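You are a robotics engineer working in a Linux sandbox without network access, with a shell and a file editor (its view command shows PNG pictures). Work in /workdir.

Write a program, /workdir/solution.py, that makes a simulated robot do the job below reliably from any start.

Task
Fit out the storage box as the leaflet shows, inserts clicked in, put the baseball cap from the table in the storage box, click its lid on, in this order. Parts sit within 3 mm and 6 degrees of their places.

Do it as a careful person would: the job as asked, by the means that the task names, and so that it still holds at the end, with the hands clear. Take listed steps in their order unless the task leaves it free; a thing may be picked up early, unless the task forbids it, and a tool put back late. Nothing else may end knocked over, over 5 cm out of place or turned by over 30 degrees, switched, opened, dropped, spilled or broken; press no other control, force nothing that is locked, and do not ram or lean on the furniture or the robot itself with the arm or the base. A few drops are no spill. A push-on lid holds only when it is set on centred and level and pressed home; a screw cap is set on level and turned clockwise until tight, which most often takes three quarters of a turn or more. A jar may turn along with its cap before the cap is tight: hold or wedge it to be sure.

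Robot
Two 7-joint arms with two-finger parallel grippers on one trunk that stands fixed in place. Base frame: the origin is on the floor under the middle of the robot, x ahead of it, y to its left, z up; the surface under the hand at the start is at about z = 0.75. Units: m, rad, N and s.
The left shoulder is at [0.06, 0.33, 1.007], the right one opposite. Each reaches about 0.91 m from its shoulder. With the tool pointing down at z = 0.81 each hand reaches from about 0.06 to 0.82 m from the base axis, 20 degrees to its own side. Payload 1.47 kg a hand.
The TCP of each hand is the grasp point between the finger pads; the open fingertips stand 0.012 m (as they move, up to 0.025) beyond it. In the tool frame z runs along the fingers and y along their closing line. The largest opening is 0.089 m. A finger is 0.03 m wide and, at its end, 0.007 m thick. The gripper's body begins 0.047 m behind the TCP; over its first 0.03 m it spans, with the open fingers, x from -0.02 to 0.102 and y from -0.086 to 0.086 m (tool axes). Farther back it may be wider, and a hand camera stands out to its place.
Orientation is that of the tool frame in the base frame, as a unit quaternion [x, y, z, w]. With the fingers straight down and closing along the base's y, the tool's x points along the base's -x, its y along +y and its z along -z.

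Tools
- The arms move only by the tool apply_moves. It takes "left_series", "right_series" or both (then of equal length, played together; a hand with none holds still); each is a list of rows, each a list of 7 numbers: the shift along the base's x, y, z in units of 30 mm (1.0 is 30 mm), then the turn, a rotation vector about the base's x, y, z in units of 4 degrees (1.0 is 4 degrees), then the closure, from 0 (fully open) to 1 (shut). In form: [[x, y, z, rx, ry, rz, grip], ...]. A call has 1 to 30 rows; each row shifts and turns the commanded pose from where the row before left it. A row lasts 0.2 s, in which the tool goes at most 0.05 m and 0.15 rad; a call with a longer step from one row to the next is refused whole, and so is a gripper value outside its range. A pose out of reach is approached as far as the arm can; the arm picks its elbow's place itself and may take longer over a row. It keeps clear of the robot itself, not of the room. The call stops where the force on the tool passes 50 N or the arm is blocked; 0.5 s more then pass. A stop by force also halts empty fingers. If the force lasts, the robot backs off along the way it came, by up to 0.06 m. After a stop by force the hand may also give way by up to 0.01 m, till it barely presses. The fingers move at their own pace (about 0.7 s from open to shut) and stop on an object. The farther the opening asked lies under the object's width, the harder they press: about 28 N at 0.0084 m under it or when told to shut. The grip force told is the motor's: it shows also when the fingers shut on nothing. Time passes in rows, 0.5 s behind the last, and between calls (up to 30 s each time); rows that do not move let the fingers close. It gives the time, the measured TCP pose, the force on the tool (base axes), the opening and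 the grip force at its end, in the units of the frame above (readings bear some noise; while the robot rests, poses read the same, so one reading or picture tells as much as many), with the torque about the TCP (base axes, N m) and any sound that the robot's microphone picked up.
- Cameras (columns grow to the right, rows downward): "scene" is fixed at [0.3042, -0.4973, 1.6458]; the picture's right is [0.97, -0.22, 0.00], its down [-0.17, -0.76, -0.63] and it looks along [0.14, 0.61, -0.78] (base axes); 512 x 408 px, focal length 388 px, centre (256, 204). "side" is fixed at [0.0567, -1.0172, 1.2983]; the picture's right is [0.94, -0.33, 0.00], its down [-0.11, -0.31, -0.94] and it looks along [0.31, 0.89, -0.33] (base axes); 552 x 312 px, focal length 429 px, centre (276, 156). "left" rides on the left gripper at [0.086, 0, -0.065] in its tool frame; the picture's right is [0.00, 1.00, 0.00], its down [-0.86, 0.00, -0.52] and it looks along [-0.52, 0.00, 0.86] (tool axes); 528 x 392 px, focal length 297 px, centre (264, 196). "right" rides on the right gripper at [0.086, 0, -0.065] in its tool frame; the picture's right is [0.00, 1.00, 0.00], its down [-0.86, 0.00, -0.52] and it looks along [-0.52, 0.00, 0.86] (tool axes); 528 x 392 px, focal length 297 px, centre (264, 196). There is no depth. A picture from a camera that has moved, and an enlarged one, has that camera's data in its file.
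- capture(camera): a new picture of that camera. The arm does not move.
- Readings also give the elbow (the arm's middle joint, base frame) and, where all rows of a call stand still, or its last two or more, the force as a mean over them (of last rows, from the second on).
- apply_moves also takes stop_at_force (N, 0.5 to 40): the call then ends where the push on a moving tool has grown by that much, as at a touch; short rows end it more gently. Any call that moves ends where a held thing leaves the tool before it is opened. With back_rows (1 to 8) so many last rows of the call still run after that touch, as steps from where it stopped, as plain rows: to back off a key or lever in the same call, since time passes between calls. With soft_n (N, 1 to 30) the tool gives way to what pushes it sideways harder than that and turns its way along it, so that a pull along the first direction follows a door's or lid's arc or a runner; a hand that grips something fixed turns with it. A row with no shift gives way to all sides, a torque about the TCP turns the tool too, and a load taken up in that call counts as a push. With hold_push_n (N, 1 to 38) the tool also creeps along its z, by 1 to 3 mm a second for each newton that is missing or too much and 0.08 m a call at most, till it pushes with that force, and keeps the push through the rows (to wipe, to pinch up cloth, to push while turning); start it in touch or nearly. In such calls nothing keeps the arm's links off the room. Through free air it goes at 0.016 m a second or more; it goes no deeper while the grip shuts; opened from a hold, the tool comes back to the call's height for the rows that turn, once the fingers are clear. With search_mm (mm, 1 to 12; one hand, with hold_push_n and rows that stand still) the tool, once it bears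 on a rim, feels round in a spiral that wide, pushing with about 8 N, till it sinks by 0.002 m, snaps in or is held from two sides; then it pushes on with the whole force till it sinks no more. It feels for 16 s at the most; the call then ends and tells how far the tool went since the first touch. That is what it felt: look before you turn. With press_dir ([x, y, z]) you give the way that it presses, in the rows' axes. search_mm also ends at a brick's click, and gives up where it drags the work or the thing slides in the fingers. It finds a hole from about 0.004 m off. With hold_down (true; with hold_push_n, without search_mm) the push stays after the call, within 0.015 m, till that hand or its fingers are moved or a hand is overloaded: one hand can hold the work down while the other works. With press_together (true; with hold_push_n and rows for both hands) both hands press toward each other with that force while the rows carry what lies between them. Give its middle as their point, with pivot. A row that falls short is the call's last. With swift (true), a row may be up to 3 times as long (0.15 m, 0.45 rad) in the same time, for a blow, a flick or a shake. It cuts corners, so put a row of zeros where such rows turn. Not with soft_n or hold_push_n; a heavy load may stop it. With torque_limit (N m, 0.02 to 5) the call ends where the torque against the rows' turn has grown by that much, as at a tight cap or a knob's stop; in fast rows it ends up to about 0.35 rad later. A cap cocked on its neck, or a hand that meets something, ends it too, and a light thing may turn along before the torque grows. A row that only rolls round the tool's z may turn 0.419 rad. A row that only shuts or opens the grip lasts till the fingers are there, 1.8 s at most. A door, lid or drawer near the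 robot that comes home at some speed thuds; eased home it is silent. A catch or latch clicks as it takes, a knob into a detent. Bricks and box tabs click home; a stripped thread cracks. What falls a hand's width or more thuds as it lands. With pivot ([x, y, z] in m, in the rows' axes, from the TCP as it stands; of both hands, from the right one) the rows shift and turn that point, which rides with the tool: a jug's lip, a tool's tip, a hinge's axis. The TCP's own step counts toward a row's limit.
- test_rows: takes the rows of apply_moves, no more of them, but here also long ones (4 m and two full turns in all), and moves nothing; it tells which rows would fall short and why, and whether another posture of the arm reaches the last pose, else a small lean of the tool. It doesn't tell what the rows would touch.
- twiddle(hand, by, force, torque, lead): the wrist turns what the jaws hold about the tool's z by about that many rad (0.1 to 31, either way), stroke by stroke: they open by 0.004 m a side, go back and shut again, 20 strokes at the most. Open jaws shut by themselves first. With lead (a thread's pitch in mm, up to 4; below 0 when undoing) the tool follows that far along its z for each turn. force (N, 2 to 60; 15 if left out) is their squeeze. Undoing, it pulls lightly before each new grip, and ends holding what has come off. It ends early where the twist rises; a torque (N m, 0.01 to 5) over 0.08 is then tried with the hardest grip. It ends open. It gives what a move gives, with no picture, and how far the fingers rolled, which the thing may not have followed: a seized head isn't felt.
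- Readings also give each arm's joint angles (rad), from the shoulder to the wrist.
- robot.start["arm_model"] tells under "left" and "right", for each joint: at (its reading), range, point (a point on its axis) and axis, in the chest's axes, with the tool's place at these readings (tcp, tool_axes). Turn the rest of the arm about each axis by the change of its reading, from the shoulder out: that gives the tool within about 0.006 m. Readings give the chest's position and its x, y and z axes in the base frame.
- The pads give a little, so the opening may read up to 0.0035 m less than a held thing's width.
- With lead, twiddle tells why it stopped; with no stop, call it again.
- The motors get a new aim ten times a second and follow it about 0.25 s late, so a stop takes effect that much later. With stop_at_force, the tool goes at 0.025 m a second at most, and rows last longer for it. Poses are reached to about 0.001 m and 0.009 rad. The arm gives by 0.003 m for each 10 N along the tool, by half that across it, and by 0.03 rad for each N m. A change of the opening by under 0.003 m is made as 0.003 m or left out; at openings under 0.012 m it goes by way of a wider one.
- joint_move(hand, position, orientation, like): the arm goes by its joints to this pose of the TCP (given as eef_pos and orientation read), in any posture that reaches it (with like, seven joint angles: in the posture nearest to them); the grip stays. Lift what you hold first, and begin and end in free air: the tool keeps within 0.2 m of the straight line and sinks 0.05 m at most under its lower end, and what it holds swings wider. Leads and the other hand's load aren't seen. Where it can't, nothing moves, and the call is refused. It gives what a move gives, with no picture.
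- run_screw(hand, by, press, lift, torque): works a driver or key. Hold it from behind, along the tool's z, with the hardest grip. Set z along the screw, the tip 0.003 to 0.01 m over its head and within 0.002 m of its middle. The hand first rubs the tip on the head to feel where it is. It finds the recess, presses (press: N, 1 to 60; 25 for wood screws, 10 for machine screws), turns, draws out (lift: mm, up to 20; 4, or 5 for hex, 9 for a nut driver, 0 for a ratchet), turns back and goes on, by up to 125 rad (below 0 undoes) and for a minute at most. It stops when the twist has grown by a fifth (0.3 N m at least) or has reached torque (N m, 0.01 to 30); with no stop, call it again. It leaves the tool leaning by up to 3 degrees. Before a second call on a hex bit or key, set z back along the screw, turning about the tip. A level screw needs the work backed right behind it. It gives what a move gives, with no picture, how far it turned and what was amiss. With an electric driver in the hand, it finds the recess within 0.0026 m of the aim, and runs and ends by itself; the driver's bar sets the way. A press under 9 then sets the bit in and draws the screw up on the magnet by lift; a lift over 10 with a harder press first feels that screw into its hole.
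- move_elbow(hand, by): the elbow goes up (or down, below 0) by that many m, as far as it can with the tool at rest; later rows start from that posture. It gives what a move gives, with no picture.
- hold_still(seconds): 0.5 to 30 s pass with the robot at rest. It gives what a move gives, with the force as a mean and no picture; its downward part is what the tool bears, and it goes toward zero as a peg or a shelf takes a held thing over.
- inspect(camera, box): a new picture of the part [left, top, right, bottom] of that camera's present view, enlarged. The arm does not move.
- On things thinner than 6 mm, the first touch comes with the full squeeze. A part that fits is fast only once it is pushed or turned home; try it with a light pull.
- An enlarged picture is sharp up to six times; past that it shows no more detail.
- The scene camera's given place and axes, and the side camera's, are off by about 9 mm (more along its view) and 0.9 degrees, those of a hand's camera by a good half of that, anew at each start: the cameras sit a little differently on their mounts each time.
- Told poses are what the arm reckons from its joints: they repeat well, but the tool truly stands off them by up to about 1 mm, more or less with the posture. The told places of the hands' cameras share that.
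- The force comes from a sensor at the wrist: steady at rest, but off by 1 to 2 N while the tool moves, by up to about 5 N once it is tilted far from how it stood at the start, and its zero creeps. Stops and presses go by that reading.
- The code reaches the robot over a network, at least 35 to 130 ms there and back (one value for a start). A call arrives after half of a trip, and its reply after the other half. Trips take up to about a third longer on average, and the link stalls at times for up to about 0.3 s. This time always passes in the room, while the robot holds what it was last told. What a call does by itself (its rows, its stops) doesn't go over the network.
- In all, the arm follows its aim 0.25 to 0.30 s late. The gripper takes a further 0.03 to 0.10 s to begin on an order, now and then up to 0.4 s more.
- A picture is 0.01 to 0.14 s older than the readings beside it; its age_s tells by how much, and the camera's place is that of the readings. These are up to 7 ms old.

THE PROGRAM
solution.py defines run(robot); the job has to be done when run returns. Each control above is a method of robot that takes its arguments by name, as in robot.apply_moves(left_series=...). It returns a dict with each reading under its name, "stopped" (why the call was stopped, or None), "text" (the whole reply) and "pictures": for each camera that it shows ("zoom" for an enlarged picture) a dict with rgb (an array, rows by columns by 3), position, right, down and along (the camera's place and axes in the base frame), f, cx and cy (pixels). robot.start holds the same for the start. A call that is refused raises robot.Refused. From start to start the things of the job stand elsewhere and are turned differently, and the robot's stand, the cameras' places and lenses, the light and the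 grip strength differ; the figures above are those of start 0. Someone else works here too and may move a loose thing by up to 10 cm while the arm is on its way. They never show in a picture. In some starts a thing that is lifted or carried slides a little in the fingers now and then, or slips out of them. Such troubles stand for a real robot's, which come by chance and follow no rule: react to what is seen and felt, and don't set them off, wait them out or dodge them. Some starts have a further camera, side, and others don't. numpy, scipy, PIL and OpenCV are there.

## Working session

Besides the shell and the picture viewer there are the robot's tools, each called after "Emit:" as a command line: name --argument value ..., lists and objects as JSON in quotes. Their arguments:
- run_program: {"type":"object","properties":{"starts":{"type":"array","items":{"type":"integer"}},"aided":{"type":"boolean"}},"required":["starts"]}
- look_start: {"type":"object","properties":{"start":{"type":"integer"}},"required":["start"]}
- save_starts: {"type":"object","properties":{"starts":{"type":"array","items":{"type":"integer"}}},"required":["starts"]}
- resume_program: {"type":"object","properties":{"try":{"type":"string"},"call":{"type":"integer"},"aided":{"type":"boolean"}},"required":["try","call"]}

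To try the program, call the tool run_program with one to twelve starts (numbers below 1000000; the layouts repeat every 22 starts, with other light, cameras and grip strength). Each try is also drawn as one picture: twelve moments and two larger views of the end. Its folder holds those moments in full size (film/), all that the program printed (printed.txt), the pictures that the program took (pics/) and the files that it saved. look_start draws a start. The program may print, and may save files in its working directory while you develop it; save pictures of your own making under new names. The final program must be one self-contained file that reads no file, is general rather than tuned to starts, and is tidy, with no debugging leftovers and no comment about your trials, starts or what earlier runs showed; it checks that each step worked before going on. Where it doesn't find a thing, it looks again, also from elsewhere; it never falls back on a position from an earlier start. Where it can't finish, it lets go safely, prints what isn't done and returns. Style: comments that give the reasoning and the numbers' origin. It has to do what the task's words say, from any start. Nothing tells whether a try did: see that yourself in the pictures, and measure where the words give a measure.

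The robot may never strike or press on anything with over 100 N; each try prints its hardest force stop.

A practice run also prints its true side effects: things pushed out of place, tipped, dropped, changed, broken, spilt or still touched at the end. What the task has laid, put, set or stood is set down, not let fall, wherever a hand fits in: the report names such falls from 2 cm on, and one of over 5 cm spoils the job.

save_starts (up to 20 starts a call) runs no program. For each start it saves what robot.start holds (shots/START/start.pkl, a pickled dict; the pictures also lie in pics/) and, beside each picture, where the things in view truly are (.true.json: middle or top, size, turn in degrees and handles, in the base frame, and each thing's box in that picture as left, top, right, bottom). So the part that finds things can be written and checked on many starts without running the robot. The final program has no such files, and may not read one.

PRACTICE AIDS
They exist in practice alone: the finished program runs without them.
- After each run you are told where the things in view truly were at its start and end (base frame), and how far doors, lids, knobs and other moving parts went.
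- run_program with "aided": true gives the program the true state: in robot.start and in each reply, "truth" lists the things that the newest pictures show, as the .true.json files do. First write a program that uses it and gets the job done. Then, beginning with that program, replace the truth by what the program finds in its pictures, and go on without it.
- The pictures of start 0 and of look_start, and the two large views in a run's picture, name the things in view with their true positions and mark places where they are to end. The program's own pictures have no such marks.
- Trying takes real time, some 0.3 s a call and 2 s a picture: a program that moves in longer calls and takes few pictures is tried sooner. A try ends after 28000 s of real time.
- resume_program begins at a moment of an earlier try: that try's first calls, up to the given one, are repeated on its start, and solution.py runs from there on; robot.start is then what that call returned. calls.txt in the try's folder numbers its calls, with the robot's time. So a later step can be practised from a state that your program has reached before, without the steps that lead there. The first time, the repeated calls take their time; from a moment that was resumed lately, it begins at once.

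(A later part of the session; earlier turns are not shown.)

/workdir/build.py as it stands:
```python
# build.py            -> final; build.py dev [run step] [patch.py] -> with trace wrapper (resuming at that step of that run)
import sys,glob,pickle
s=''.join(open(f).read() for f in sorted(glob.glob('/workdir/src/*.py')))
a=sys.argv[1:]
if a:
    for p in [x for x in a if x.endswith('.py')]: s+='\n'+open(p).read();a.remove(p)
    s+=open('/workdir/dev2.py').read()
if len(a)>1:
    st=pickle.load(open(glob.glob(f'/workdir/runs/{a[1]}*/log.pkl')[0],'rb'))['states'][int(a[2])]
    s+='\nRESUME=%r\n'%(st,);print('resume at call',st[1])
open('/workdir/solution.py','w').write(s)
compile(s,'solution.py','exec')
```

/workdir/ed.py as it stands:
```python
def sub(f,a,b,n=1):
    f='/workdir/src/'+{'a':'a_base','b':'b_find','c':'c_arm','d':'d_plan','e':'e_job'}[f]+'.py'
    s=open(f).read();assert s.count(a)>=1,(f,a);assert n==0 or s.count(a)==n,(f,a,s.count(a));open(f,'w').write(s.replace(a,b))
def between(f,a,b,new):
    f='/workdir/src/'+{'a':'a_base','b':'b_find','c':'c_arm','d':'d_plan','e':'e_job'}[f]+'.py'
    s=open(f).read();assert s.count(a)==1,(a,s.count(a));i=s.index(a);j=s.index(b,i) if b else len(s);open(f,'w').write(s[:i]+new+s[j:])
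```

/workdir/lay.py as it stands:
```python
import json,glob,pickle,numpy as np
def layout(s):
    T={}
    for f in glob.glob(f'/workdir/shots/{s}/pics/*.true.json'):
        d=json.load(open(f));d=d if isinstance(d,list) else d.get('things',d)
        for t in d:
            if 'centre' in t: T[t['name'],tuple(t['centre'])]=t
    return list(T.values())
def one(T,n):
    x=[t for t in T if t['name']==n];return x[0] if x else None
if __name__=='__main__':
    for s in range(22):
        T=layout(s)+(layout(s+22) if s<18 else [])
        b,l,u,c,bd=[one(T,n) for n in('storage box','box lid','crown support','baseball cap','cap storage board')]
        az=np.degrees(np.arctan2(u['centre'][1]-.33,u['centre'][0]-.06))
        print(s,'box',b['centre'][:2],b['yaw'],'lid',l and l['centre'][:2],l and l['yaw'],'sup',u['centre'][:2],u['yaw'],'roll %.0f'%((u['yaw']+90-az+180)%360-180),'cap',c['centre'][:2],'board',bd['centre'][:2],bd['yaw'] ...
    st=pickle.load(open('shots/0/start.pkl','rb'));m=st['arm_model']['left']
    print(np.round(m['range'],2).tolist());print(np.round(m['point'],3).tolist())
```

```bash
cd /workdir && sed -n 1,360p src/e_job.py
```

```text
# ---------------------------------------------------------------- the job

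# Points that the cameras are held over, from this height, when a thing is looked for. Together the views
# take in all of the table that the arms reach.
LOOKOUTS = [np.array([x, y, TABLE]) for x, y in ((0.42, -0.36), (0.45, -0.12), (0.35, -0.55), (0.70, -0.25), (0.50, 0.0),
                                                 (0.58, 0.30), (0.72, 0.05), (0.32, 0.15), (0.50, 0.62))]
LOOKOUT_HEIGHT = 0.42
PARKED = {"left": Pose(hand(30, 20), (0.42, 0.55, 1.02)), "right": Pose(hand(-40, 20), (0.36, -0.58, 1.02))}
INSERTS = [(Rest, REST_SEAT)] + [(Ring, peg) for peg in RING_PEGS] + [(Capsule, socket) for socket in SOCKETS]
PLAY = 0.004                  # of the support in the box, each way
TRIES = 14                    # a step
FIRM = 46                     # N: push fits take up to 45, and the robot stops itself at 50


class Job:
    """What is known of the things on the table, and the steps of the job."""

    def __init__(self, robot):
        readings = dict(robot.start, stopped=None)
        self.robot = robot
        self.left, self.right = Arm(robot, "left", readings), Arm(robot, "right", readings)
        self.arm = self.left                      # the one at work
        self.board = self.box = self.cap = self.support = None
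        self.loose, self.seated = [], []          # parts seen lying about; (kind, seat) of those that are home
        self.fitted = False                       # whether the support is in the box
        self.nearest_lid = None                   # the least x at which the lid's near end is on the table
        self.lid_lifted = False
        self.mishap = None                        # where the hand was when something last went wrong
        self.let_go = None                        # how to get the hand safely off what it is working on

    # ----- looking

    def use(self, arm):
        """Get the other arm out of this one's way."""
        other = self.right if arm is self.left else self.left
        if apart(other.pose.t, PARKED[other.side].t) > 0.02:
            other.travel(PARKED[other.side], within=0.01)
        self.arm = arm
        return arm

    def arm_near(self, point):
        """Both arms see the middle of the table; there the one at work goes on."""
        return self.left if point[1] > 0.1 else self.right if point[1] < -0.25 else self.arm

    def look_at(self, point, distance, arm=None):
        """A view of a point on the table, from as nearly straight above as the arm allows."""
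        arm = self.use(arm or self.arm_near(point))
        point = np.array([*point[:2], TABLE])
        poses = (looking_at(point, distance, facing, slant)
                 for slant in (0, -15, 15, -30, 30, 45) for facing in (0, arm.azimuth(point)))
        pose = next((pose for pose in poses if arm.reaches(pose, fold=2.8)), PARKED[arm.side])
        # A view is placed by the readings, so it serves even where the arm falls short.
        arm.travel(pose.shifted(max(0, TRAVEL - 0.06 - pose.t[2]) * UP), within=0.15)
        return arm.look()

    def search(self, name, finder, near, distance, arm=None):
        """Find a thing, first where it should be and then from each lookout, and measure it from straight above."""
        lookouts = [(point, LOOKOUT_HEIGHT) for point in sorted(LOOKOUTS, key=lambda p: apart(p, near))]
        for point, height in [(near, distance), (near, LOOKOUT_HEIGHT + 0.03)] + lookouts:
            for _ in range(3):
                found = finder(self.look_at(point, height, arm))
                if found is None:
                    break
                if height == distance and apart(found.t, point) < 0.03:
                    return found
                point, height = found.t, distance
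        raise Trouble(f"the {name} is nowhere to be seen")

    def likeliest(self, point):
        """Where to look first for a thing last seen at this point: under the hand, if it has just been lost."""
        mishap, self.mishap = self.mishap, None
        return point if mishap is None else mishap

    def on_table(self, points):
        """Which points are neither on the leaflet, whose drawings look like the parts, nor beyond the table's near edge."""
        x, y = np.moveaxis(points[..., :2], -1, 0)
        behind_box = (x > self.box.t[0] + 0.19) & (y > self.box.t[1] - 0.17) if self.box else (x > self.board.t[0] + 0.38)
        return (x > 0.15) & (y < 0.8) & ~behind_box

    def at_seat(self, kind, seat):
        # Round parts go in with the hand along the box; the rest's flat sides make it face across.
        return self.support * Pose.level(*seat, PLATE + kind.middle, 0 if kind is Rest else 90)

    def note_parts(self, view, wanted=None):
        """Enter the loose parts that a view shows, and give them. Those that are gone from it are struck out.
        The wanted kind is looked for in any attitude."""
        seen = [part for kind in (Rest, Ring, Capsule) for part in find_parts(kind, view)]
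        for fallen in find_fallen(wanted, view) if wanted in (Rest, Ring) else ():
            same = [part for part in seen if part.kind is wanted and apart(part.t, fallen.t) < 0.02]
            if all(part.share < fallen.share - 0.2 for part in same):
                seen = [part for part in seen if part not in same] + [fallen]
        seen = [part for part in seen if self.on_table(part.t)
                and not any(kind is part.kind and apart(part.t, self.at_seat(kind, seat).t) < 0.012 for kind, seat in self.seated)]
        for new, old in product(seen, self.loose):
            if old.sure and new.kind is old.kind and apart(old.t, new.t) < 0.025:
                new.follow(old)
        self.loose = seen + [old for old in self.loose if old.shows_in(view) or not view.shows(old.corners).all()
                             if all(new.kind is not old.kind or apart(old.t, new.t) > 0.02 for new in seen)]
        return seen

    def note_support(self, pose):
        self.support = Pose.level(*pose.t, pose.yaw)
        if self.fitted:
            # The box's own lines are too faint to better the 4 mm that the support can be off its middle.
            self.box = Pose.level(*pose.t[:2], TABLE, wrap(pose.yaw + 90, 180) - 90)

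    def track_support(self, view, shifts=(0,)):
        """Follow the support's small shifts; tells whether it was seen about where it was."""
        fits = [fit_pose([view], self.support.shifted([x, y, 0]), support_contours, [0.003, 0.003, 0.001, 0.2, 0.2, 1], (8, 4, 2, 2))
                for x, y in product(shifts, shifts)]
        pose, share, count = max(fits, key=lambda fit: fit[1])
        if share < 0.55 or count < 40:
            return False
        self.note_support(pose)
        return True

    def locate_support(self, near):
        pose = self.search("crown support", find_support, near, 0.36, self.left)
        self.note_support(pose)
        return Part(Support, pose)

    def locate_box(self):
        if self.fitted:
            self.locate_support(self.support.t)
        else:
            self.box = self.search("box", lambda view: find_clear(view, BOX_LINES, TABLE), self.box.t, 0.38, self.left)

    def locate_cap(self, near):
        self.cap = self.search("cap", lambda view: find_cap(view, self.on_table), near, 0.36, self.left)

    def seek(self, kind):
        """A loose part of this kind, freshly measured."""
        if kind is Support:
            return self.locate_support(self.likeliest(self.support.t))
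        known = [part for part in self.loose if part.kind is kind]
        near = self.likeliest(max(known, key=lambda part: (part.sure, part.t[1])).t if known else self.board.t)

        def finder(view):
            seen = [part for part in self.note_parts(view, kind) if part.kind is kind]
            return min(seen, key=lambda part: apart(part.t, near), default=None)

        return self.search(kind.name, finder, near, 0.25)

    def survey(self):
        """Calibrate both hand cameras and find everything but the lid."""
        views = []
        for arm, points in ((self.right, LOOKOUTS[:4]), (self.left, LOOKOUTS[4:])):
            self.use(arm)
            pictures, places = [], []
            for point in points:
                arm.travel(looking_at(point, LOOKOUT_HEIGHT, 0))
                pictures.append(arm.picture())
                places.append(arm.pose.t)
                if len(pictures) > 1 and calibrate(arm.eye, pictures):
                    break
            else:
                raise Trouble(f"the {arm.side} camera doesn't show its fingers clearly")
            balance(arm.eye, pictures)
            views += [View(picture, arm.eye, tcp) for picture, tcp in zip(pictures, places)]
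        self.board = find_board(views) or self.search("board", lambda view: find_board([view]), LOOKOUTS[1], LOOKOUT_HEIGHT)
        # The closer looks begin from what these views show, or else from beside the board.
        beside = Pose(None, self.board.t + [0.2, 0.3, 0])
        self.support = next(filter(None, map(find_support, views[::-1])), self.board)
        self.box = find_clear(views[-1], BOX_LINES, TABLE) or beside
        self.locate_box()
        for view in views:
            self.note_parts(view)
        self.locate_cap(next(filter(None, (find_cap(view, self.on_table) for view in views[::-1])), beside).t)

    def ground(self):
        seated = [Part(kind, self.at_seat(kind, seat)) for kind, seat in self.seated]
        return chart_ground(self.board, self.box, self.cap, self.loose + seated, self.support if self.fitted else None)

    # ----- taking, carrying and setting down

    def reach_down(self, arm, target, ground, within=0.003):
        """Come down to a pose: briskly while there is room all round, feeling the way where there isn't."""
        tight = ground.depth(target(hand_points(round(arm.gap, 3))), 0.010) + 0.010
        arm.travel(target.shifted(max(0, tight) * UP), within)
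        if tight > 0:
            arm.move(target, 0.005, within, guard=8)

    def pick(self, arm, part, grip, ground):
        """Take a part and lift it clear. Gives its pose in the tool's frame."""
        self.use(arm).open_to(grip.opening)
        self.reach_down(arm, ground.stance(part) * grip.lowered.shifted(0.05 * UP), ground)
        view = arm.look()
        seen = Part.fitted(part.kind, view, [part.pose], [0.005] * 3 + [5] * 3, (10, 5, 2, 2))
        if seen.share < 0.6 or apart(seen.t, part.t) > 0.012:
            # A part that leans on something may fit badly and still be there.
            if seen.share > 0.6 or not part.shows_in(view):
                raise Trouble(f"the {part.kind.name} is no longer where it was")
            seen = part
        stance = ground.stance(seen)
        lowered, tool = stance * grip.lowered, stance * grip.tool
        arm.move(stance * grip.lowered.shifted(0.035 * UP), 0.01, 0.0015)
        arm.move(lowered, 0.004, 0.001, guard=8)
        if grip.short:
            arm.move(tool, 0.004, 0.001, guard=8)
        # As the fingers shut it may turn its thinnest way between them.
        arm.open_to(min(part.kind.width, 2 * part.kind.middle) - SQUEEZE)
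        if not arm.gripping:
            raise Trouble(f"the fingers missed the {part.kind.name}")
        if arm.gap > max(grip.width, part.kind.width) + 0.004:
            arm.missed.append(lowered)
            raise Trouble(f"the fingers hold more than the {part.kind.name}")
        self.let_go = lambda: self.set_down(arm, part.kind, grip.held, lowered, grip.opening, ground)
        if grip.short:
            arm.shift(lowered.t - tool.t + 0.003 * UP, 0.006)
        arm.shift(0.03 * UP, 0.006)
        if part.kind is Support:
            arm.shift(way_out(arm, seen.corners, self.cap, self.box))
        return grip.held

    def carry(self, arm, kind, held, target, height, ground):
        """Carry a part to that height above a pose: low over the table if the arm can keep to that line and
        go on down from there, else by the joints."""
        points = np.r_[hand_points(kind.width), held(kind.corners), held(0.5 * kind.corners)]
        path = ground.over(arm.line_to(target.shifted(height * UP), 0.03), points)
        if arm.can_follow(path + [target]):
            arm.follow(path)
        else:
            arm.travel(Pose(target.R, (*target.t[:2], max(TRAVEL, path[-1].t[2]))))
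        arm.move(path[-1], 0.012, 0.002)

    def set_down(self, arm, kind, held, tool, opening, ground):
        """Carry a part to where it stands with the tool about at this pose, lower it till it does, and let go."""
        self.carry(arm, kind, held, tool, 0.03, ground)
        arm.move(tool.shifted(0.012 * UP), 0.005, 0.0015, guard=6)
        arm.touch(0.024)
        self.release(arm, opening)

    def release(self, arm, opening):
        self.let_go = None
        arm.open_to(opening)
        arm.shift(0.045 * UP, 0.006)

    def set_aside(self, part, ground):
        """Put a part down in the open, turned if need be, a step nearer to how the left hand has to take it."""
        arms = [self.left, self.right]
        for grips, arm in product((proper_grips, rough_grips), sorted(arms, key=lambda arm: arm is not self.arm)):
            for grip in islice(free_grips(arm, part, ground, grips), 4):
                spot = free_spot(arm, arms, part, grip, ground, self.board.t[0] - 0.06)
                if spot:
                    self.set_down(arm, part.kind, self.pick(arm, part, grip, ground), spot[0], grip.opening, ground)
                    if part.kind is Support:
                        self.support = spot[1].pose
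                    else:
                        self.loose.append(spot[1])
                    self.mishap = spot[1].t
                    arm.open_to(OPEN_GAP)
                    return True
        drag = part.kind is not Support and free_drag(self.left, part, ground)
        if drag:
            self.use(self.left)
            self.drag(part.kind.name, *drag, 0)
            self.left.rise()
            self.left.open_to(OPEN_GAP)
            self.loose.append(Part(part.kind, part.pose.shifted(drag[2]), sure=part.sure))
            self.mishap = self.loose[-1].t
        return bool(drag)

    def fetch(self, kind):
        """Get a part of this kind into the left hand, held as it has to go in. Gives its pose in the tool's frame."""
        for _ in range(8):
            part = self.seek(kind)
            self.loose = [other for other in self.loose if other is not part]
            ground = self.ground()
            grip = next((grip for grip in free_grips(self.left, part, ground, proper_grips) if grip.seats), None)
            if grip:
                return self.pick(self.left, part, grip, ground)
            if not self.set_aside(part, ground):
                # What is in the way may have been moved since it was seen.
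                self.loose += [part] * (kind is not Support)
                self.locate_box()
                self.locate_cap(self.cap.t)
                raise Trouble(f"neither hand can get at the {kind.name}")
        raise Trouble(f"the {kind.name} won't lie so that it can be taken")

    def in_hand(self, view, kind, held):
        """Where a part really sits in the left hand; as it was believed to, if the view doesn't tell."""
        tool = self.left.pose
        guesses = [tool * held.nudged(np.multiply(kind.slide, [k, k, 0, 0, 0, 0])) for k in (0, -1.5, 1.5)]
        part = Part.fitted(kind, view, guesses, kind.slide, (10, 5, 2, 2), kind.held_contours)
        return tool.inverse() * part.pose if part.share > 0.5 else held

    def fingertips_on(self, point, R, gap):
        """Set the fingertips' lowest edge down on a point. Gives how far above it they met something, or None."""
        left = self.left
        left.rise(min(left.pose.t[2] + 0.02, point[2] + 0.045))
        left.open_to(gap)
        tool = tips_on(point, R, gap)
        left.travel(tool.shifted(0.03 * UP))
        left.move(tool.shifted(0.014 * UP), 0.005, 0.0008, guard=6)
        return left.pose.t[2] - tool.t[2] if left.touch(0.022) else None

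    def drag(self, name, point, R, by, gap):
        """Drag a thing along with the fingertips on this point of its top."""
        left = self.left
        if self.fingertips_on(point, R, gap) is None:
            raise Trouble(f"the {name} is not felt where it should be")
        left.shift(-0.002 * UP)
        left.shift(by, 0.005, settle=1)
        left.shift(0.03 * UP)

    # ----- the inserts

    def lies_home(self, support):
        """Level and low about where the box is, it can only be inside, though it may have shoved the box along."""
        local = self.box.inverse() * support.pose
        return apart(local.t, (0, 0)) < 0.04 and local.t[2] < 0.012 and local.tilt < 3 and abs(local.yaw) < 15

    def lay_support(self):
        left = self.left
        held = self.fetch(Support)
        goal = self.box.shifted(BOX_FLOOR * UP)
        self.carry(left, Support, held, goal * held.inverse(), 0.115, self.ground())
        tool = goal * self.in_hand(left.look(), Support, held).inverse()
        left.move(tool.shifted(0.115 * UP), within=0.001)
        left.move(tool.shifted(0.016 * UP), 0.005, 0.001, guard=4)
        if not left.touch(0.030):
            raise Trouble("the support meets no floor")
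        # Opened any wider, the gripper's linkage would meet the box's wall.
        self.release(left, 0.011)
        left.rise()
        left.open_to(OPEN_GAP)
        return self.locate_support(goal.t)

    def place_support(self):
        support = None if self.mishap is None else self.seek(Support)
        if support and not self.lies_home(support):
            # Lying in the box or on it, it hides the box's lines.
            ground = self.ground()
            if ground.in_box(support.t) or support.corners[:, 2].max() > TABLE + 0.07:
                if not self.set_aside(support, ground):
                    raise Trouble("neither hand can get at the crown support")
            self.locate_box()
            support = None
        support = support or self.lay_support()
        if not self.lies_home(support):
            raise Trouble("the support doesn't lie flat on the box's floor")
        self.fitted = True
        self.note_support(support.pose)
        # The cap may have lain on the support and been drawn along.
        self.locate_cap(self.cap.t)

    def insert(self, kind, seat):
        left = self.left
        if self.mishap is not None:
            self.locate_box()
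        held = self.fetch(kind)

        def aim(height):
            return (self.at_seat(kind, seat) * held.inverse()).shifted(height * UP)

        self.carry(left, kind, held, aim(0), 0.11, self.ground())
        view = left.look()
        held = self.in_hand(view, kind, held)
```

```bash
cd /workdir && sed -n 361,700p src/e_job.py
```

```text
        if not self.track_support(view):
            raise Trouble("the support is no longer where it was")
        left.snapped = False
        # Pegs and sockets take a part from 2 mm off. One that has slid unseen is off the way the hand faces.
        for shift in (0, 0.003, -0.003):
            left.move(aim(0.025), 0.012, 0.0015)
            view = left.look()
            held = self.in_hand(view, kind, held)
            self.track_support(view)
            left.move(aim(0.018).shifted(shift * self.at_seat(kind, seat).R[:, 0]), 0.004, 0.0006)
            if left.touch(0.026) and left.pose.t[2] < aim(0.006).t[2]:
                break
        else:
            raise Trouble(f"the {kind.name} doesn't go into its seat")
        # A firm push would slide it in the grip, so that is left to the fingertips.
        left.press(6)
        home = Pose.level(*(left.pose * held).t[:2], self.at_seat(kind, seat).t[2])
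        self.release(left, kind.width + 0.005)
        rise = self.fingertips_on(home((0, 0, kind.middle)), hand(facing_of(left.pose.R), 15), max(0, kind.width - 0.026))
        if rise is None or abs(rise) > 0.005:
            raise Trouble(f"the {kind.name} is not felt in its seat")
        if not left.snapped:
            left.press(10 if kind is Rest else FIRM)       # the rest only sits on its pegs
        left.shift(0.03 * UP)
        if kind is not Rest and not left.snapped:
            self.loose.append(Part(kind, home * OVER, sure=True))
            raise Trouble(f"the {kind.name} doesn't click in this way up")
        self.seated.append((kind, seat))
        left.rise()
        left.open_to(OPEN_GAP)

    def check_inserts(self):
        """Look that all are still home, and fit again any that has been knocked out."""
        self.locate_box()
        view = self.left.look()
        for kind, seat in INSERTS:
            part = Part.fitted(kind, view, [self.at_seat(kind, seat)], [0.002] * 3 + [1] * 3, (3, 2, 2))
            tr("check", kind.name, part.share, part.t - self.at_seat(kind, seat).t, part.shows_in(view))
            if (kind, seat) in self.seated and part.share < 0.4 and not part.shows_in(view):
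                self.seated.remove((kind, seat))
        for kind, seat in INSERTS:
            if (kind, seat) not in self.seated:
                self.insert(kind, seat)

    def steer_support(self, kind, seat, grip, moves):
        """Hold a seated part and take the support through poses, given in its own frame as it lies now."""
        left, inside = self.left, self.support.inverse() * self.at_seat(kind, seat) * grip.held.inverse()
        left.open_to(grip.opening)
        self.reach_down(left, (self.support * inside).shifted(0.04 * UP), self.ground())
        self.track_support(left.look())
        left.move((self.support * inside).shifted(0.02 * UP), 0.005, 0.0015)
        left.move(self.support * inside, 0.004, 0.001, guard=8)
        left.open_to(grip.width - SQUEEZE)
        if not left.gripping:
            raise Trouble(f"the fingers missed the {kind.name}")
        start = self.support.inverse() * left.pose
        for move in moves:
            left.move(self.support * move * start, 0.002, 0.0006)
        self.release(left, grip.opening)
        left.rise()
        left.open_to(OPEN_GAP)
        self.locate_box()

    def centre_support(self):
        """The support can slide PLAY each way from the box's middle, more than the 3 mm allowed. So it is held
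        by a ring and pushed till the box slides along with it, and then drawn back by its play; first across
        the box, then along it. Across, where it sometimes shifts as the fingers open, the rims tell what is left."""
        self.locate_support(self.likeliest(self.support.t))
        if abs(self.box.yaw + 89) > 7:
            # The arm can only lay the lid on a box that points about straight away from the robot.
            grip = Grip(Part(Rest, Pose()), 0, 15, 0.003, seats=True)
            self.steer_support(Rest, REST_SEAT, grip, [Pose.level(0, 0, 0, -90 - self.box.yaw)])
        grip = Grip(Part(Ring, Pose()), 0, 25, 0.003, 0.006, spare=0.010, seats=True)
        out, back = 2 * PLAY + 0.002, PLAY + 0.002
        moves = [(out, 0), (back, 0), (back, out), (back, back)]
        for _ in range(4):
            self.steer_support(Ring, RING_PEGS[0], grip, [Pose.level(x, y, 0) for x, y in moves])
            moves = [(off_centre(self.left.look(), self.support), 0)]
            tr("off centre", moves)
            if abs(moves[0][0]) < 0.0017:
                return
        raise Trouble("the support won't stay in the box's middle")

    # ----- the cap

    def cap_inside(self):
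        view = self.look_at(self.box.t, 0.43, self.left)
        self.track_support(view)
        cap = find_cap(view, self.on_table, TABLE + BOX_RIM)
        return cap is not None and (np.abs(self.box.inverse()(cap.outline)[:, :2]) < [0.109, 0.176]).all()

    def pinch_cap(self):
        """Press the open fingertips on the cloth and gather a fold. Gives the tool's pose there."""
        left = self.left
        tool = cap_pinch(left, self.cap, self.box, chart_ground(self.board, self.box, None, [], None))
        if tool is None:
            raise Trouble("the hand can't get at the cap")
        left.open_to(0.06)
        self.reach_down(left, tool.shifted(0.09 * UP), self.ground())
        again = find_cap(left.look(), self.on_table)
        if tool.t[2] < TABLE + BOX_RIM:
            if again is None or apart(again.pinch, self.cap.pinch) > 0.05:
                raise Trouble("the cap is no longer where it was")
            tool = tool.shifted(again.pinch - self.cap.pinch)
        left.move(Pose(tool.R, (*tool.t[:2], left.pose.t[2])), 0.005, guard=8)
        left.touch(left.pose.t[2] - tool.t[2])
        left.open_to(0)
        tr("cap pinch", left.pose.t, left.gap, left.read("grasp_force"))
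        if not left.gripping:
            raise Trouble("the fingers caught no cloth")
        return left.pose

    def put_cap(self):
        left = self.left
        self.locate_cap(self.likeliest(self.cap.t))
        if apart(self.cap.t, self.box.t) < 0.1 and self.cap_inside():
            return
        tool = self.pinch_cap()

        def put_back():
            left.move(Pose(tool.R, (*tool.t[:2], left.pose.t[2])), 0.012)
            left.move(tool.shifted(0.03 * UP), 0.012)
            self.release(left, 0.04)

        self.let_go = put_back
        # Pinched at the flower it hangs 155 mm. Its back lands first, and is left lying as the hand draws
        # the brim's way; that spreads it along the box.
        left.shift((TABLE + 0.29 - left.pose.t[2]) * UP, 0.012)
        across = facing_of(tool.R) - self.cap.yaw
        back = 1 if abs(wrap(across)) < 90 else -1
        for y, z in ((0.04, 0.29), (0.04, 0.18), (0.008, 0.13), (-0.017, 0.10), (-0.017, 0.075)):
            left.move(Pose(hand(self.box.yaw + 90 + wrap(across, 180), 25), self.box((0, back * y, z))), 0.012)
        self.release(left, 0.04)
        left.rise()
        left.open_to(OPEN_GAP)
        if not self.cap_inside():
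            raise Trouble("the cap is not all inside the box")

    # ----- the lid

    def drag_lid(self, point, by, gap=0.06):
        """Spread, the fingertips keep the lid from turning."""
        self.drag("lid", point, hand(self.left.azimuth(point), 15), by, gap)

    def bring_lid_to_edge(self):
        """Slide the lid till the corner to be pinched stands out. Gives its pose and the grip on it."""
        left = self.left
        near = self.box.t + [-0.05, 0.3, 0]
        for _ in range(6):
            lid = self.search("lid", lambda view: find_clear(view, LID_LINES, TABLE), near, 0.36, left)
            edge = find_table_edge(left.look(), lid)
            if edge is None:
                raise Trouble("the table's edge is not seen beside the lid")
            # The table is known to be under the board, and under the lid where that lay at first.
            self.nearest_lid = self.nearest_lid or min(lid.t[0], self.board.t[0] - 0.1 + LID_SIZE[1])
            place, grip = plan_lid(left, lid, self.box, edge, self.nearest_lid)
            tr("lid", lid.t, lid.yaw, edge, place.t - lid.t, 90 - bearing(grip.R[:, 2]))
            if abs(wrap(place.yaw - lid.yaw)) > 1:
                # Drawn at one end by a single point, it turns about the other.
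                end = max(([0, y, LID_TOP] for y in (-0.11, 0.11)), key=lambda end: apart(lid(end), place(end)))
                self.drag_lid(lid(end), place(end) - lid(end), 0)
            elif apart(place.t, lid.t) > 0.004:
                # The fingertips stay on the side that has the table under it.
                by = place.t - lid.t
                self.drag_lid(lid.t + [0, -0.03, LID_TOP], by + 0.002 * unit(by))
            else:
                return lid, grip
            left.open_to(OPEN_GAP)
            near = place.t
        raise Trouble("the lid won't slide out over the table's edge")

    def lay_lid(self):
        left = self.left
        lid, grip = self.bring_lid_to_edge()
        tool = lid * grip
        back = -(LID_PINCH + 0.015) * tool.R[:, 2]
        left.open_to(0.045)
        left.rise()
        left.repose(tool.shifted(back + 0.21 * UP), SIDEWAYS)

        def put_back():
            if left.gripping:
                left.rise(LID_CARRY)
                left.move(Pose(tool.R, (*tool.t[:2], LID_CARRY)), 0.015)
                left.move(tool, 0.008)
            self.leave_lid()

        self.let_go = put_back
        left.move(tool.shifted(back + 0.03 * UP), 0.012)
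        left.move(tool.shifted(back), 0.005, 0.001, guard=8)
        # The fingers close to less than the lid's thickness once the skirt is behind the pad.
        for deeper in (0, 0.006):
            left.open_to(0.045)
            left.move(tool.shifted(deeper * tool.R[:, 2]), 0.005, 0.0015, guard=6)
            left.open_to(0)
            if 0.005 < left.gap < LID_TOP - 0.0012:
                break
        else:
            left.open_to(0.045)
            raise Trouble("the fingers have no deep hold on the lid")
        self.lid_lifted, left.snapped = True, False
        left.shift(0.03 * UP, 0.005)
        left.shift([0, -0.03, LID_CARRY - left.pose.t[2]], 0.01)
        laid = self.box * LID_LAID * grip
        left.move(Pose(laid.R, (*laid.t[:2], LID_CARRY)), 0.015, 0.001)
        left.move(laid.shifted(0.07 * UP), 0.01)
        left.shift(laid.t - left.pose.t, 0.005, stop_at_force=6)
        left.open_to(0.055)
        left.move(laid.shifted(-0.006 * UP), 0.004, guard=6)
        self.leave_lid()

    def leave_lid(self):
        """Draw the open, level fingers off the lid, and turn the hand down again."""
        left, self.let_go = self.left, None
        left.open_to(max(0.045, left.gap))
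        left.shift(-(LID_PINCH + 0.015) * left.pose.R[:, 2], 0.006)
        left.rise(TRAVEL + 0.07)
        left.travel(looking_at(self.box(LID_LAID.t * [0, 0.5, 0]), 0.45, 0))

    def lid_on_box(self, expected):
        """The lid's pose in the box's frame, or None if it is not seen lying there."""
        self.left.open_to(OPEN_GAP)
        for aside in (0, 0.05):
            view = self.look_at(self.box(expected.t / 2 + [aside, 0, 0]), 0.45, self.left)
            self.track_support(view, (0, -0.012, 0.012))
            lid = find_clear(view, LID_LINES, TABLE + LID_SEAT + 0.003, tilt=2)
            if lid and apart(lid.t, self.box.t) < 0.15:
                return self.box.inverse() * lid
        return None

    def shove_lid(self, lid, by, along=0.0):
        """Move the lid on the box by a step along the box's x or y, pushing at a point that far along the skirt.
        Pushed 6 mm farther than it needs, the skirt meets the box and squares the lid."""
        left, way = self.left, unit(by)
        point = (self.box * lid)(-way * [*LID_SIZE[:2], 0] + along * np.abs(way[[1, 0, 2]]))
        way, distance = self.box.R @ way, np.linalg.norm(by) + 0.006
        # The shut fingers come down 8 mm outside the skirt, to 8 mm under it; their edge is 15.5 mm off their middle.
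        tips = point - 0.0235 * way - 0.008 * UP
        hands = (turn(way, roll) @ hand(bearing(way) + flip) for roll in (0, 20, -20, 40, -40) for flip in (0, 180))
        tools = (Pose(R, tips - R @ [0, 0, tip_depth(0)]) for R in hands)
        tool = next((tool for tool in tools if left.reaches(tool) and left.reaches(tool.shifted(distance * way))), None)
        if tool is None:
            return self.drag_lid((self.box * lid)((0, 0, LID_TOP)), distance * way)
        left.open_to(0)
        left.travel(tool.shifted(0.045 * UP))
        left.move(tool, 0.006, 0.0015, guard=6)
        # A step in the lid's underside catches on the rim 14 mm from home, and has to be lifted 2 mm. So the
        # fingers rub up and down as they push, by less than the skirt's 7 mm so that it can't pass over the rim.
        teeth = min(6, int(distance / 0.005))
        left.shift((distance + 0.008 - 0.005 * teeth) * way, 0.005)
        up, down = np.r_[0.002 * way + 0.0017 * UP, 0, 0, 0], np.r_[-0.0005 * way - 0.00255 * UP, 0, 0, 0]
        left.play(([up] * 3 + [down] * 2) * teeth)
        left.shift(-0.008 * way)
        left.shift(0.04 * UP)

    def press_lid(self):
        left, point = self.left, self.box((0, 0, LID_SEAT + LID_TOP + 0.003))
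        if self.fingertips_on(point, hand(left.azimuth(point)), 0) is None:
            raise Trouble("the lid is not felt on the box")
        left.press(FIRM)
        left.shift(0.02 * UP)

    def close_lid(self):
        left = self.left
        lid = self.lid_on_box(LID_LAID) if self.lid_lifted else None
        if lid is None:
            self.lay_lid()
            lid = self.lid_on_box(LID_LAID) or LID_LAID
        for _ in range(8):
            # The end that is farther off to the side is seen to first, if the rim would catch there.
            end = max((-0.1, 0.1), key=lambda y: abs(lid((0, y, 0))[0]))
            aside, ahead = lid((0, end, 0))[0], lid.t[1]
            tr("lid on box", lid.t, lid.yaw, lid.R[2])
            if max(abs(aside), abs(ahead)) < 0.007:
                self.press_lid()
                if left.snapped:
                    left.rise(TRAVEL + 0.1)
                    return
            if abs(aside) > 0.010 or abs(aside) > max(0.006, abs(ahead)):
                self.shove_lid(lid, [-aside, 0, 0], end)
            elif abs(ahead) > 0.006:
                self.shove_lid(lid, [0, -ahead, 0])
            else:
                # The picture can't tell so small an offset, but the side whose skirt rides on the rim is 7 mm high.
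                slope = lid.R[2, :2] * LID_SIZE[:2]
                self.shove_lid(lid, 0.003 * np.sign(lid.R[2]) * np.eye(3)[np.abs(slope).argmax()])
            lid = self.lid_on_box(Pose()) or Pose(None, LID_SEAT * UP)
        raise Trouble("the lid doesn't click")

    # ----- going through them

    def recover(self):
        """Set down what is held, and get the hand up and open."""
        arm, self.mishap = self.arm, self.arm.pose.t
        let_go, self.let_go = self.let_go, None
        if let_go and (arm.gripping or abs(arm.pose.R[2, 2]) < 0.1):
            let_go()
            self.mishap = arm.pose.t
        arm.open_to(arm.gap + 0.006)
        arm.rise()
        arm.open_to(OPEN_GAP)

    def attempt(self, name, step):
        """Try a step till it works. Slips come by chance; any other trouble ends the tries if it comes thrice running."""
        troubles, self.left.missed, self.right.missed = [], [], []
        for _ in range(TRIES):
            try:
                step()
                return True
            except (Trouble, self.robot.Refused) as trouble:
                print(f"{name}: {trouble}")
                troubles.append(trouble)
            for _ in range(2):
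                try:
                    self.recover()
                    break
                except (Trouble, self.robot.Refused) as trouble:
                    print(f"{name}, letting go: {trouble}")
            if [str(t) for t in troubles[-3:] if not isinstance(t, Slip)] == [str(troubles[-1])] * 3:
                break
        return False

    def steps(self):
        return [("looking over the table", self.survey),
                ("laying in the crown support", self.place_support),
                *((f"fitting a {kind.name}", partial(self.insert, kind, seat)) for kind, seat in INSERTS),
                ("checking the inserts", self.check_inserts),
                ("centring the crown support", self.centre_support),
                ("putting in the cap", self.put_cap),
                ("clicking the lid on", self.close_lid)]


def run(robot):
    job = Job(robot)
    steps = job.steps()
    for k, (name, step) in enumerate(steps):
        if not job.attempt(name, step):
            print("Not done: " + "; ".join(name for name, _ in steps[k:]))
            return
    print("The box is fitted out, the cap is in it and the lid is clicked on.")
```

```bash
cd /workdir && ls runs | tail -30 && python3 - <<'E'
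from ed import *
sub('e',"if abs(self.box.yaw + 89) > 7:","if abs(self.box.yaw + 89) > 5:")
E
python3 build.py && python3 lint.py; python3 lay.py 2>/dev/null | head -30
```

```text
037_start0
037_start1
037_start2
037_start3
038_start0
039_start0
040_start24
040_start26
040_start28
040_start30
040_start31
040_start32
040_start34
040_start36
040_start38
040_start40
040_start42
040_start43
041_start27
041_start29
041_start31
041_start33
041_start35
041_start37
041_start39
041_start41
041_start43
041_start44
041_start45
041_start47
undefined tr check_inserts
undefined tr centre_support
undefined tr pinch_cap
undefined tr bring_lid_to_edge
undefined tr close_lid
unused {'run', 'x'}
unused attrs {'lean'}
unknown attrs {'start', 'joint_move', 'Refused', 'test_rows', 'apply_moves', 'capture'}
0 box [0.652, 0.4] -90.0 lid [0.598, 0.713] -92.0 sup [0.503, 0.096] -41.0 roll 77 cap [0.766, 0.153] board [0.455, 0.012] -89.0
1 box [0.663, 0.208] -88.0 lid [0.6, 0.52] -90.0 sup [0.536, -0.069] 111.0 roll -119 cap [0.761, -0.054] board [0.464, -0.172] -91.0
2 box [0.609, 0.341] -92.0 lid [0.565, 0.657] -94.0 sup [0.412, 0.105] 85.0 roll -152 cap [0.711, 0.098] board [0.415, -0.035] -90.0
3 box [0.613, 0.358] -88.0 lid [0.55, 0.67] -90.0 sup [0.477, 0.045] 113.0 roll -123 cap [0.711, 0.097] board [0.415, -0.022] -87.0
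4 box [0.649, 0.307] -88.0 lid [0.588, 0.619] -90.0 sup [0.556, -0.025] 65.0 roll -169 cap [0.758, 0.049] board [0.48, -0.081] -92.0
5 box [0.62, 0.198] -91.0 lid [0.573, 0.513] -93.0 sup [0.512, -0.113] -127.0 roll 7 cap [0.712, -0.056] board [0.431, -0.2] -91.0
6 box [0.575, 0.2] -89.0 lid [0.515, 0.513] -91.0 sup [0.382, -0.049] -98.0 roll 42 cap [0.661, -0.052] board [0.374, -0.183] -90.0
7 box [0.619, 0.294] -88.0 lid [0.556, 0.606] -90.0 sup [0.54, 0.047] -96.0 roll 25 cap [0.766, 0.047] board [0.466, -0.094] -84.0
8 box [0.653, 0.207] -89.0 lid [0.595, 0.52] -91.0 sup [0.527, -0.048] 78.0 roll -153 cap [0.762, -0.052] board [0.475, -0.196] -97.0
9 box [0.457, 0.298] -90.0 lid [0.405, 0.613] -92.0 sup [0.4, 0.08] 91.0 roll -143 cap [0.66, 0.045] board [0.346, -0.077] -92.0
10 box [0.559, 0.252] -89.0 lid [0.503, 0.565] -91.0 sup [0.464, -0.042] -126.0 roll 7 cap [0.712, 0.0] board [0.411, -0.138] -92.0
11 box [0.649, 0.302] -90.0 lid [0.597, 0.616] -92.0 sup [0.458, 0.009] -5.0 roll 124 cap [0.759, 0.046] board [0.432, -0.089] -89.0
12 box [0.563, 0.208] -88.0 lid [0.5, 0.52] -90.0 sup [0.349, -0.089] 3.0 roll 148 cap [0.659, -0.054] board [0.354, -0.171] -87.0
13 box [0.613, 0.258] -88.0 lid [0.55, 0.57] -90.0 sup [0.418, -0.041] 1.0 roll 137 cap [0.709, -0.004] board [0.418, -0.123] -89.0
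14 box [0.593, 0.257] -88.0 lid [0.532, 0.569] -90.0 sup [0.444, -0.026] -92.0 roll 41 cap [0.716, -0.001] board [0.42, -0.118] -89.0
15 box [0.613, 0.308] -88.0 lid [0.55, 0.62] -90.0 sup [0.366, 0.017] 1.0 roll 137 cap [0.709, 0.046] board [0.415, -0.085] -90.0
16 box [0.619, 0.403] -85.0 lid [0.538, 0.71] -87.0 sup [0.547, 0.078] -97.0 roll 20 cap [0.766, 0.145] board [0.461, 0.015] -90.0
17 box [0.604, 0.359] -88.0 lid [0.541, 0.671] -90.0 sup [0.457, 0.112] 88.0 roll -153 cap [0.711, 0.096] board [0.419, -0.021] -90.0
18 box [0.625, 0.391] -89.0 lid [0.568, 0.704] -91.0 sup [0.528, 0.126] 75.0 roll -171 cap [0.713, 0.145] board [0.415, 0.015] -90.0
19 box [0.663, 0.258] -88.0 lid [0.6, 0.57] -90.0 sup [0.497, -0.036] -2.0 roll 128 cap [0.759, -0.004] board [0.465, -0.135] -90.0
20 box [0.55, 0.397] -89.0 lid [0.491, 0.71] -91.0 sup [0.44, 0.047] 92.0 roll -141 cap [0.661, 0.148] board [0.364, 0.013] -84.0
21 box [0.663, 0.408] -88.0 lid [0.6, 0.72] -90.0 sup [0.557, 0.102] 45.0 roll 160 cap [0.761, 0.147] board [0.476, 0.013] -92.0
[[-3.05, 3.05], [-2.02, 2.06], [-3.05, 3.05], [-0.05, 3.16], [-3.05, 3.05], [-1.66, 3.11], [-3.05, 3.05]]
[[0.06, 0.33, 0.0], [0.06, 0.33, 0.0], [0.023, 0.538, 0.203], [0.068, 0.524, 0.225], [0.372, 0.358, 0.285], [0.372, 0.358, 0.285], [0.433, 0.313, 0.188]]
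```

```bash
cd /workdir && cp -r src src_v7 && python3 build.py dev
```

```text
(no output)
```

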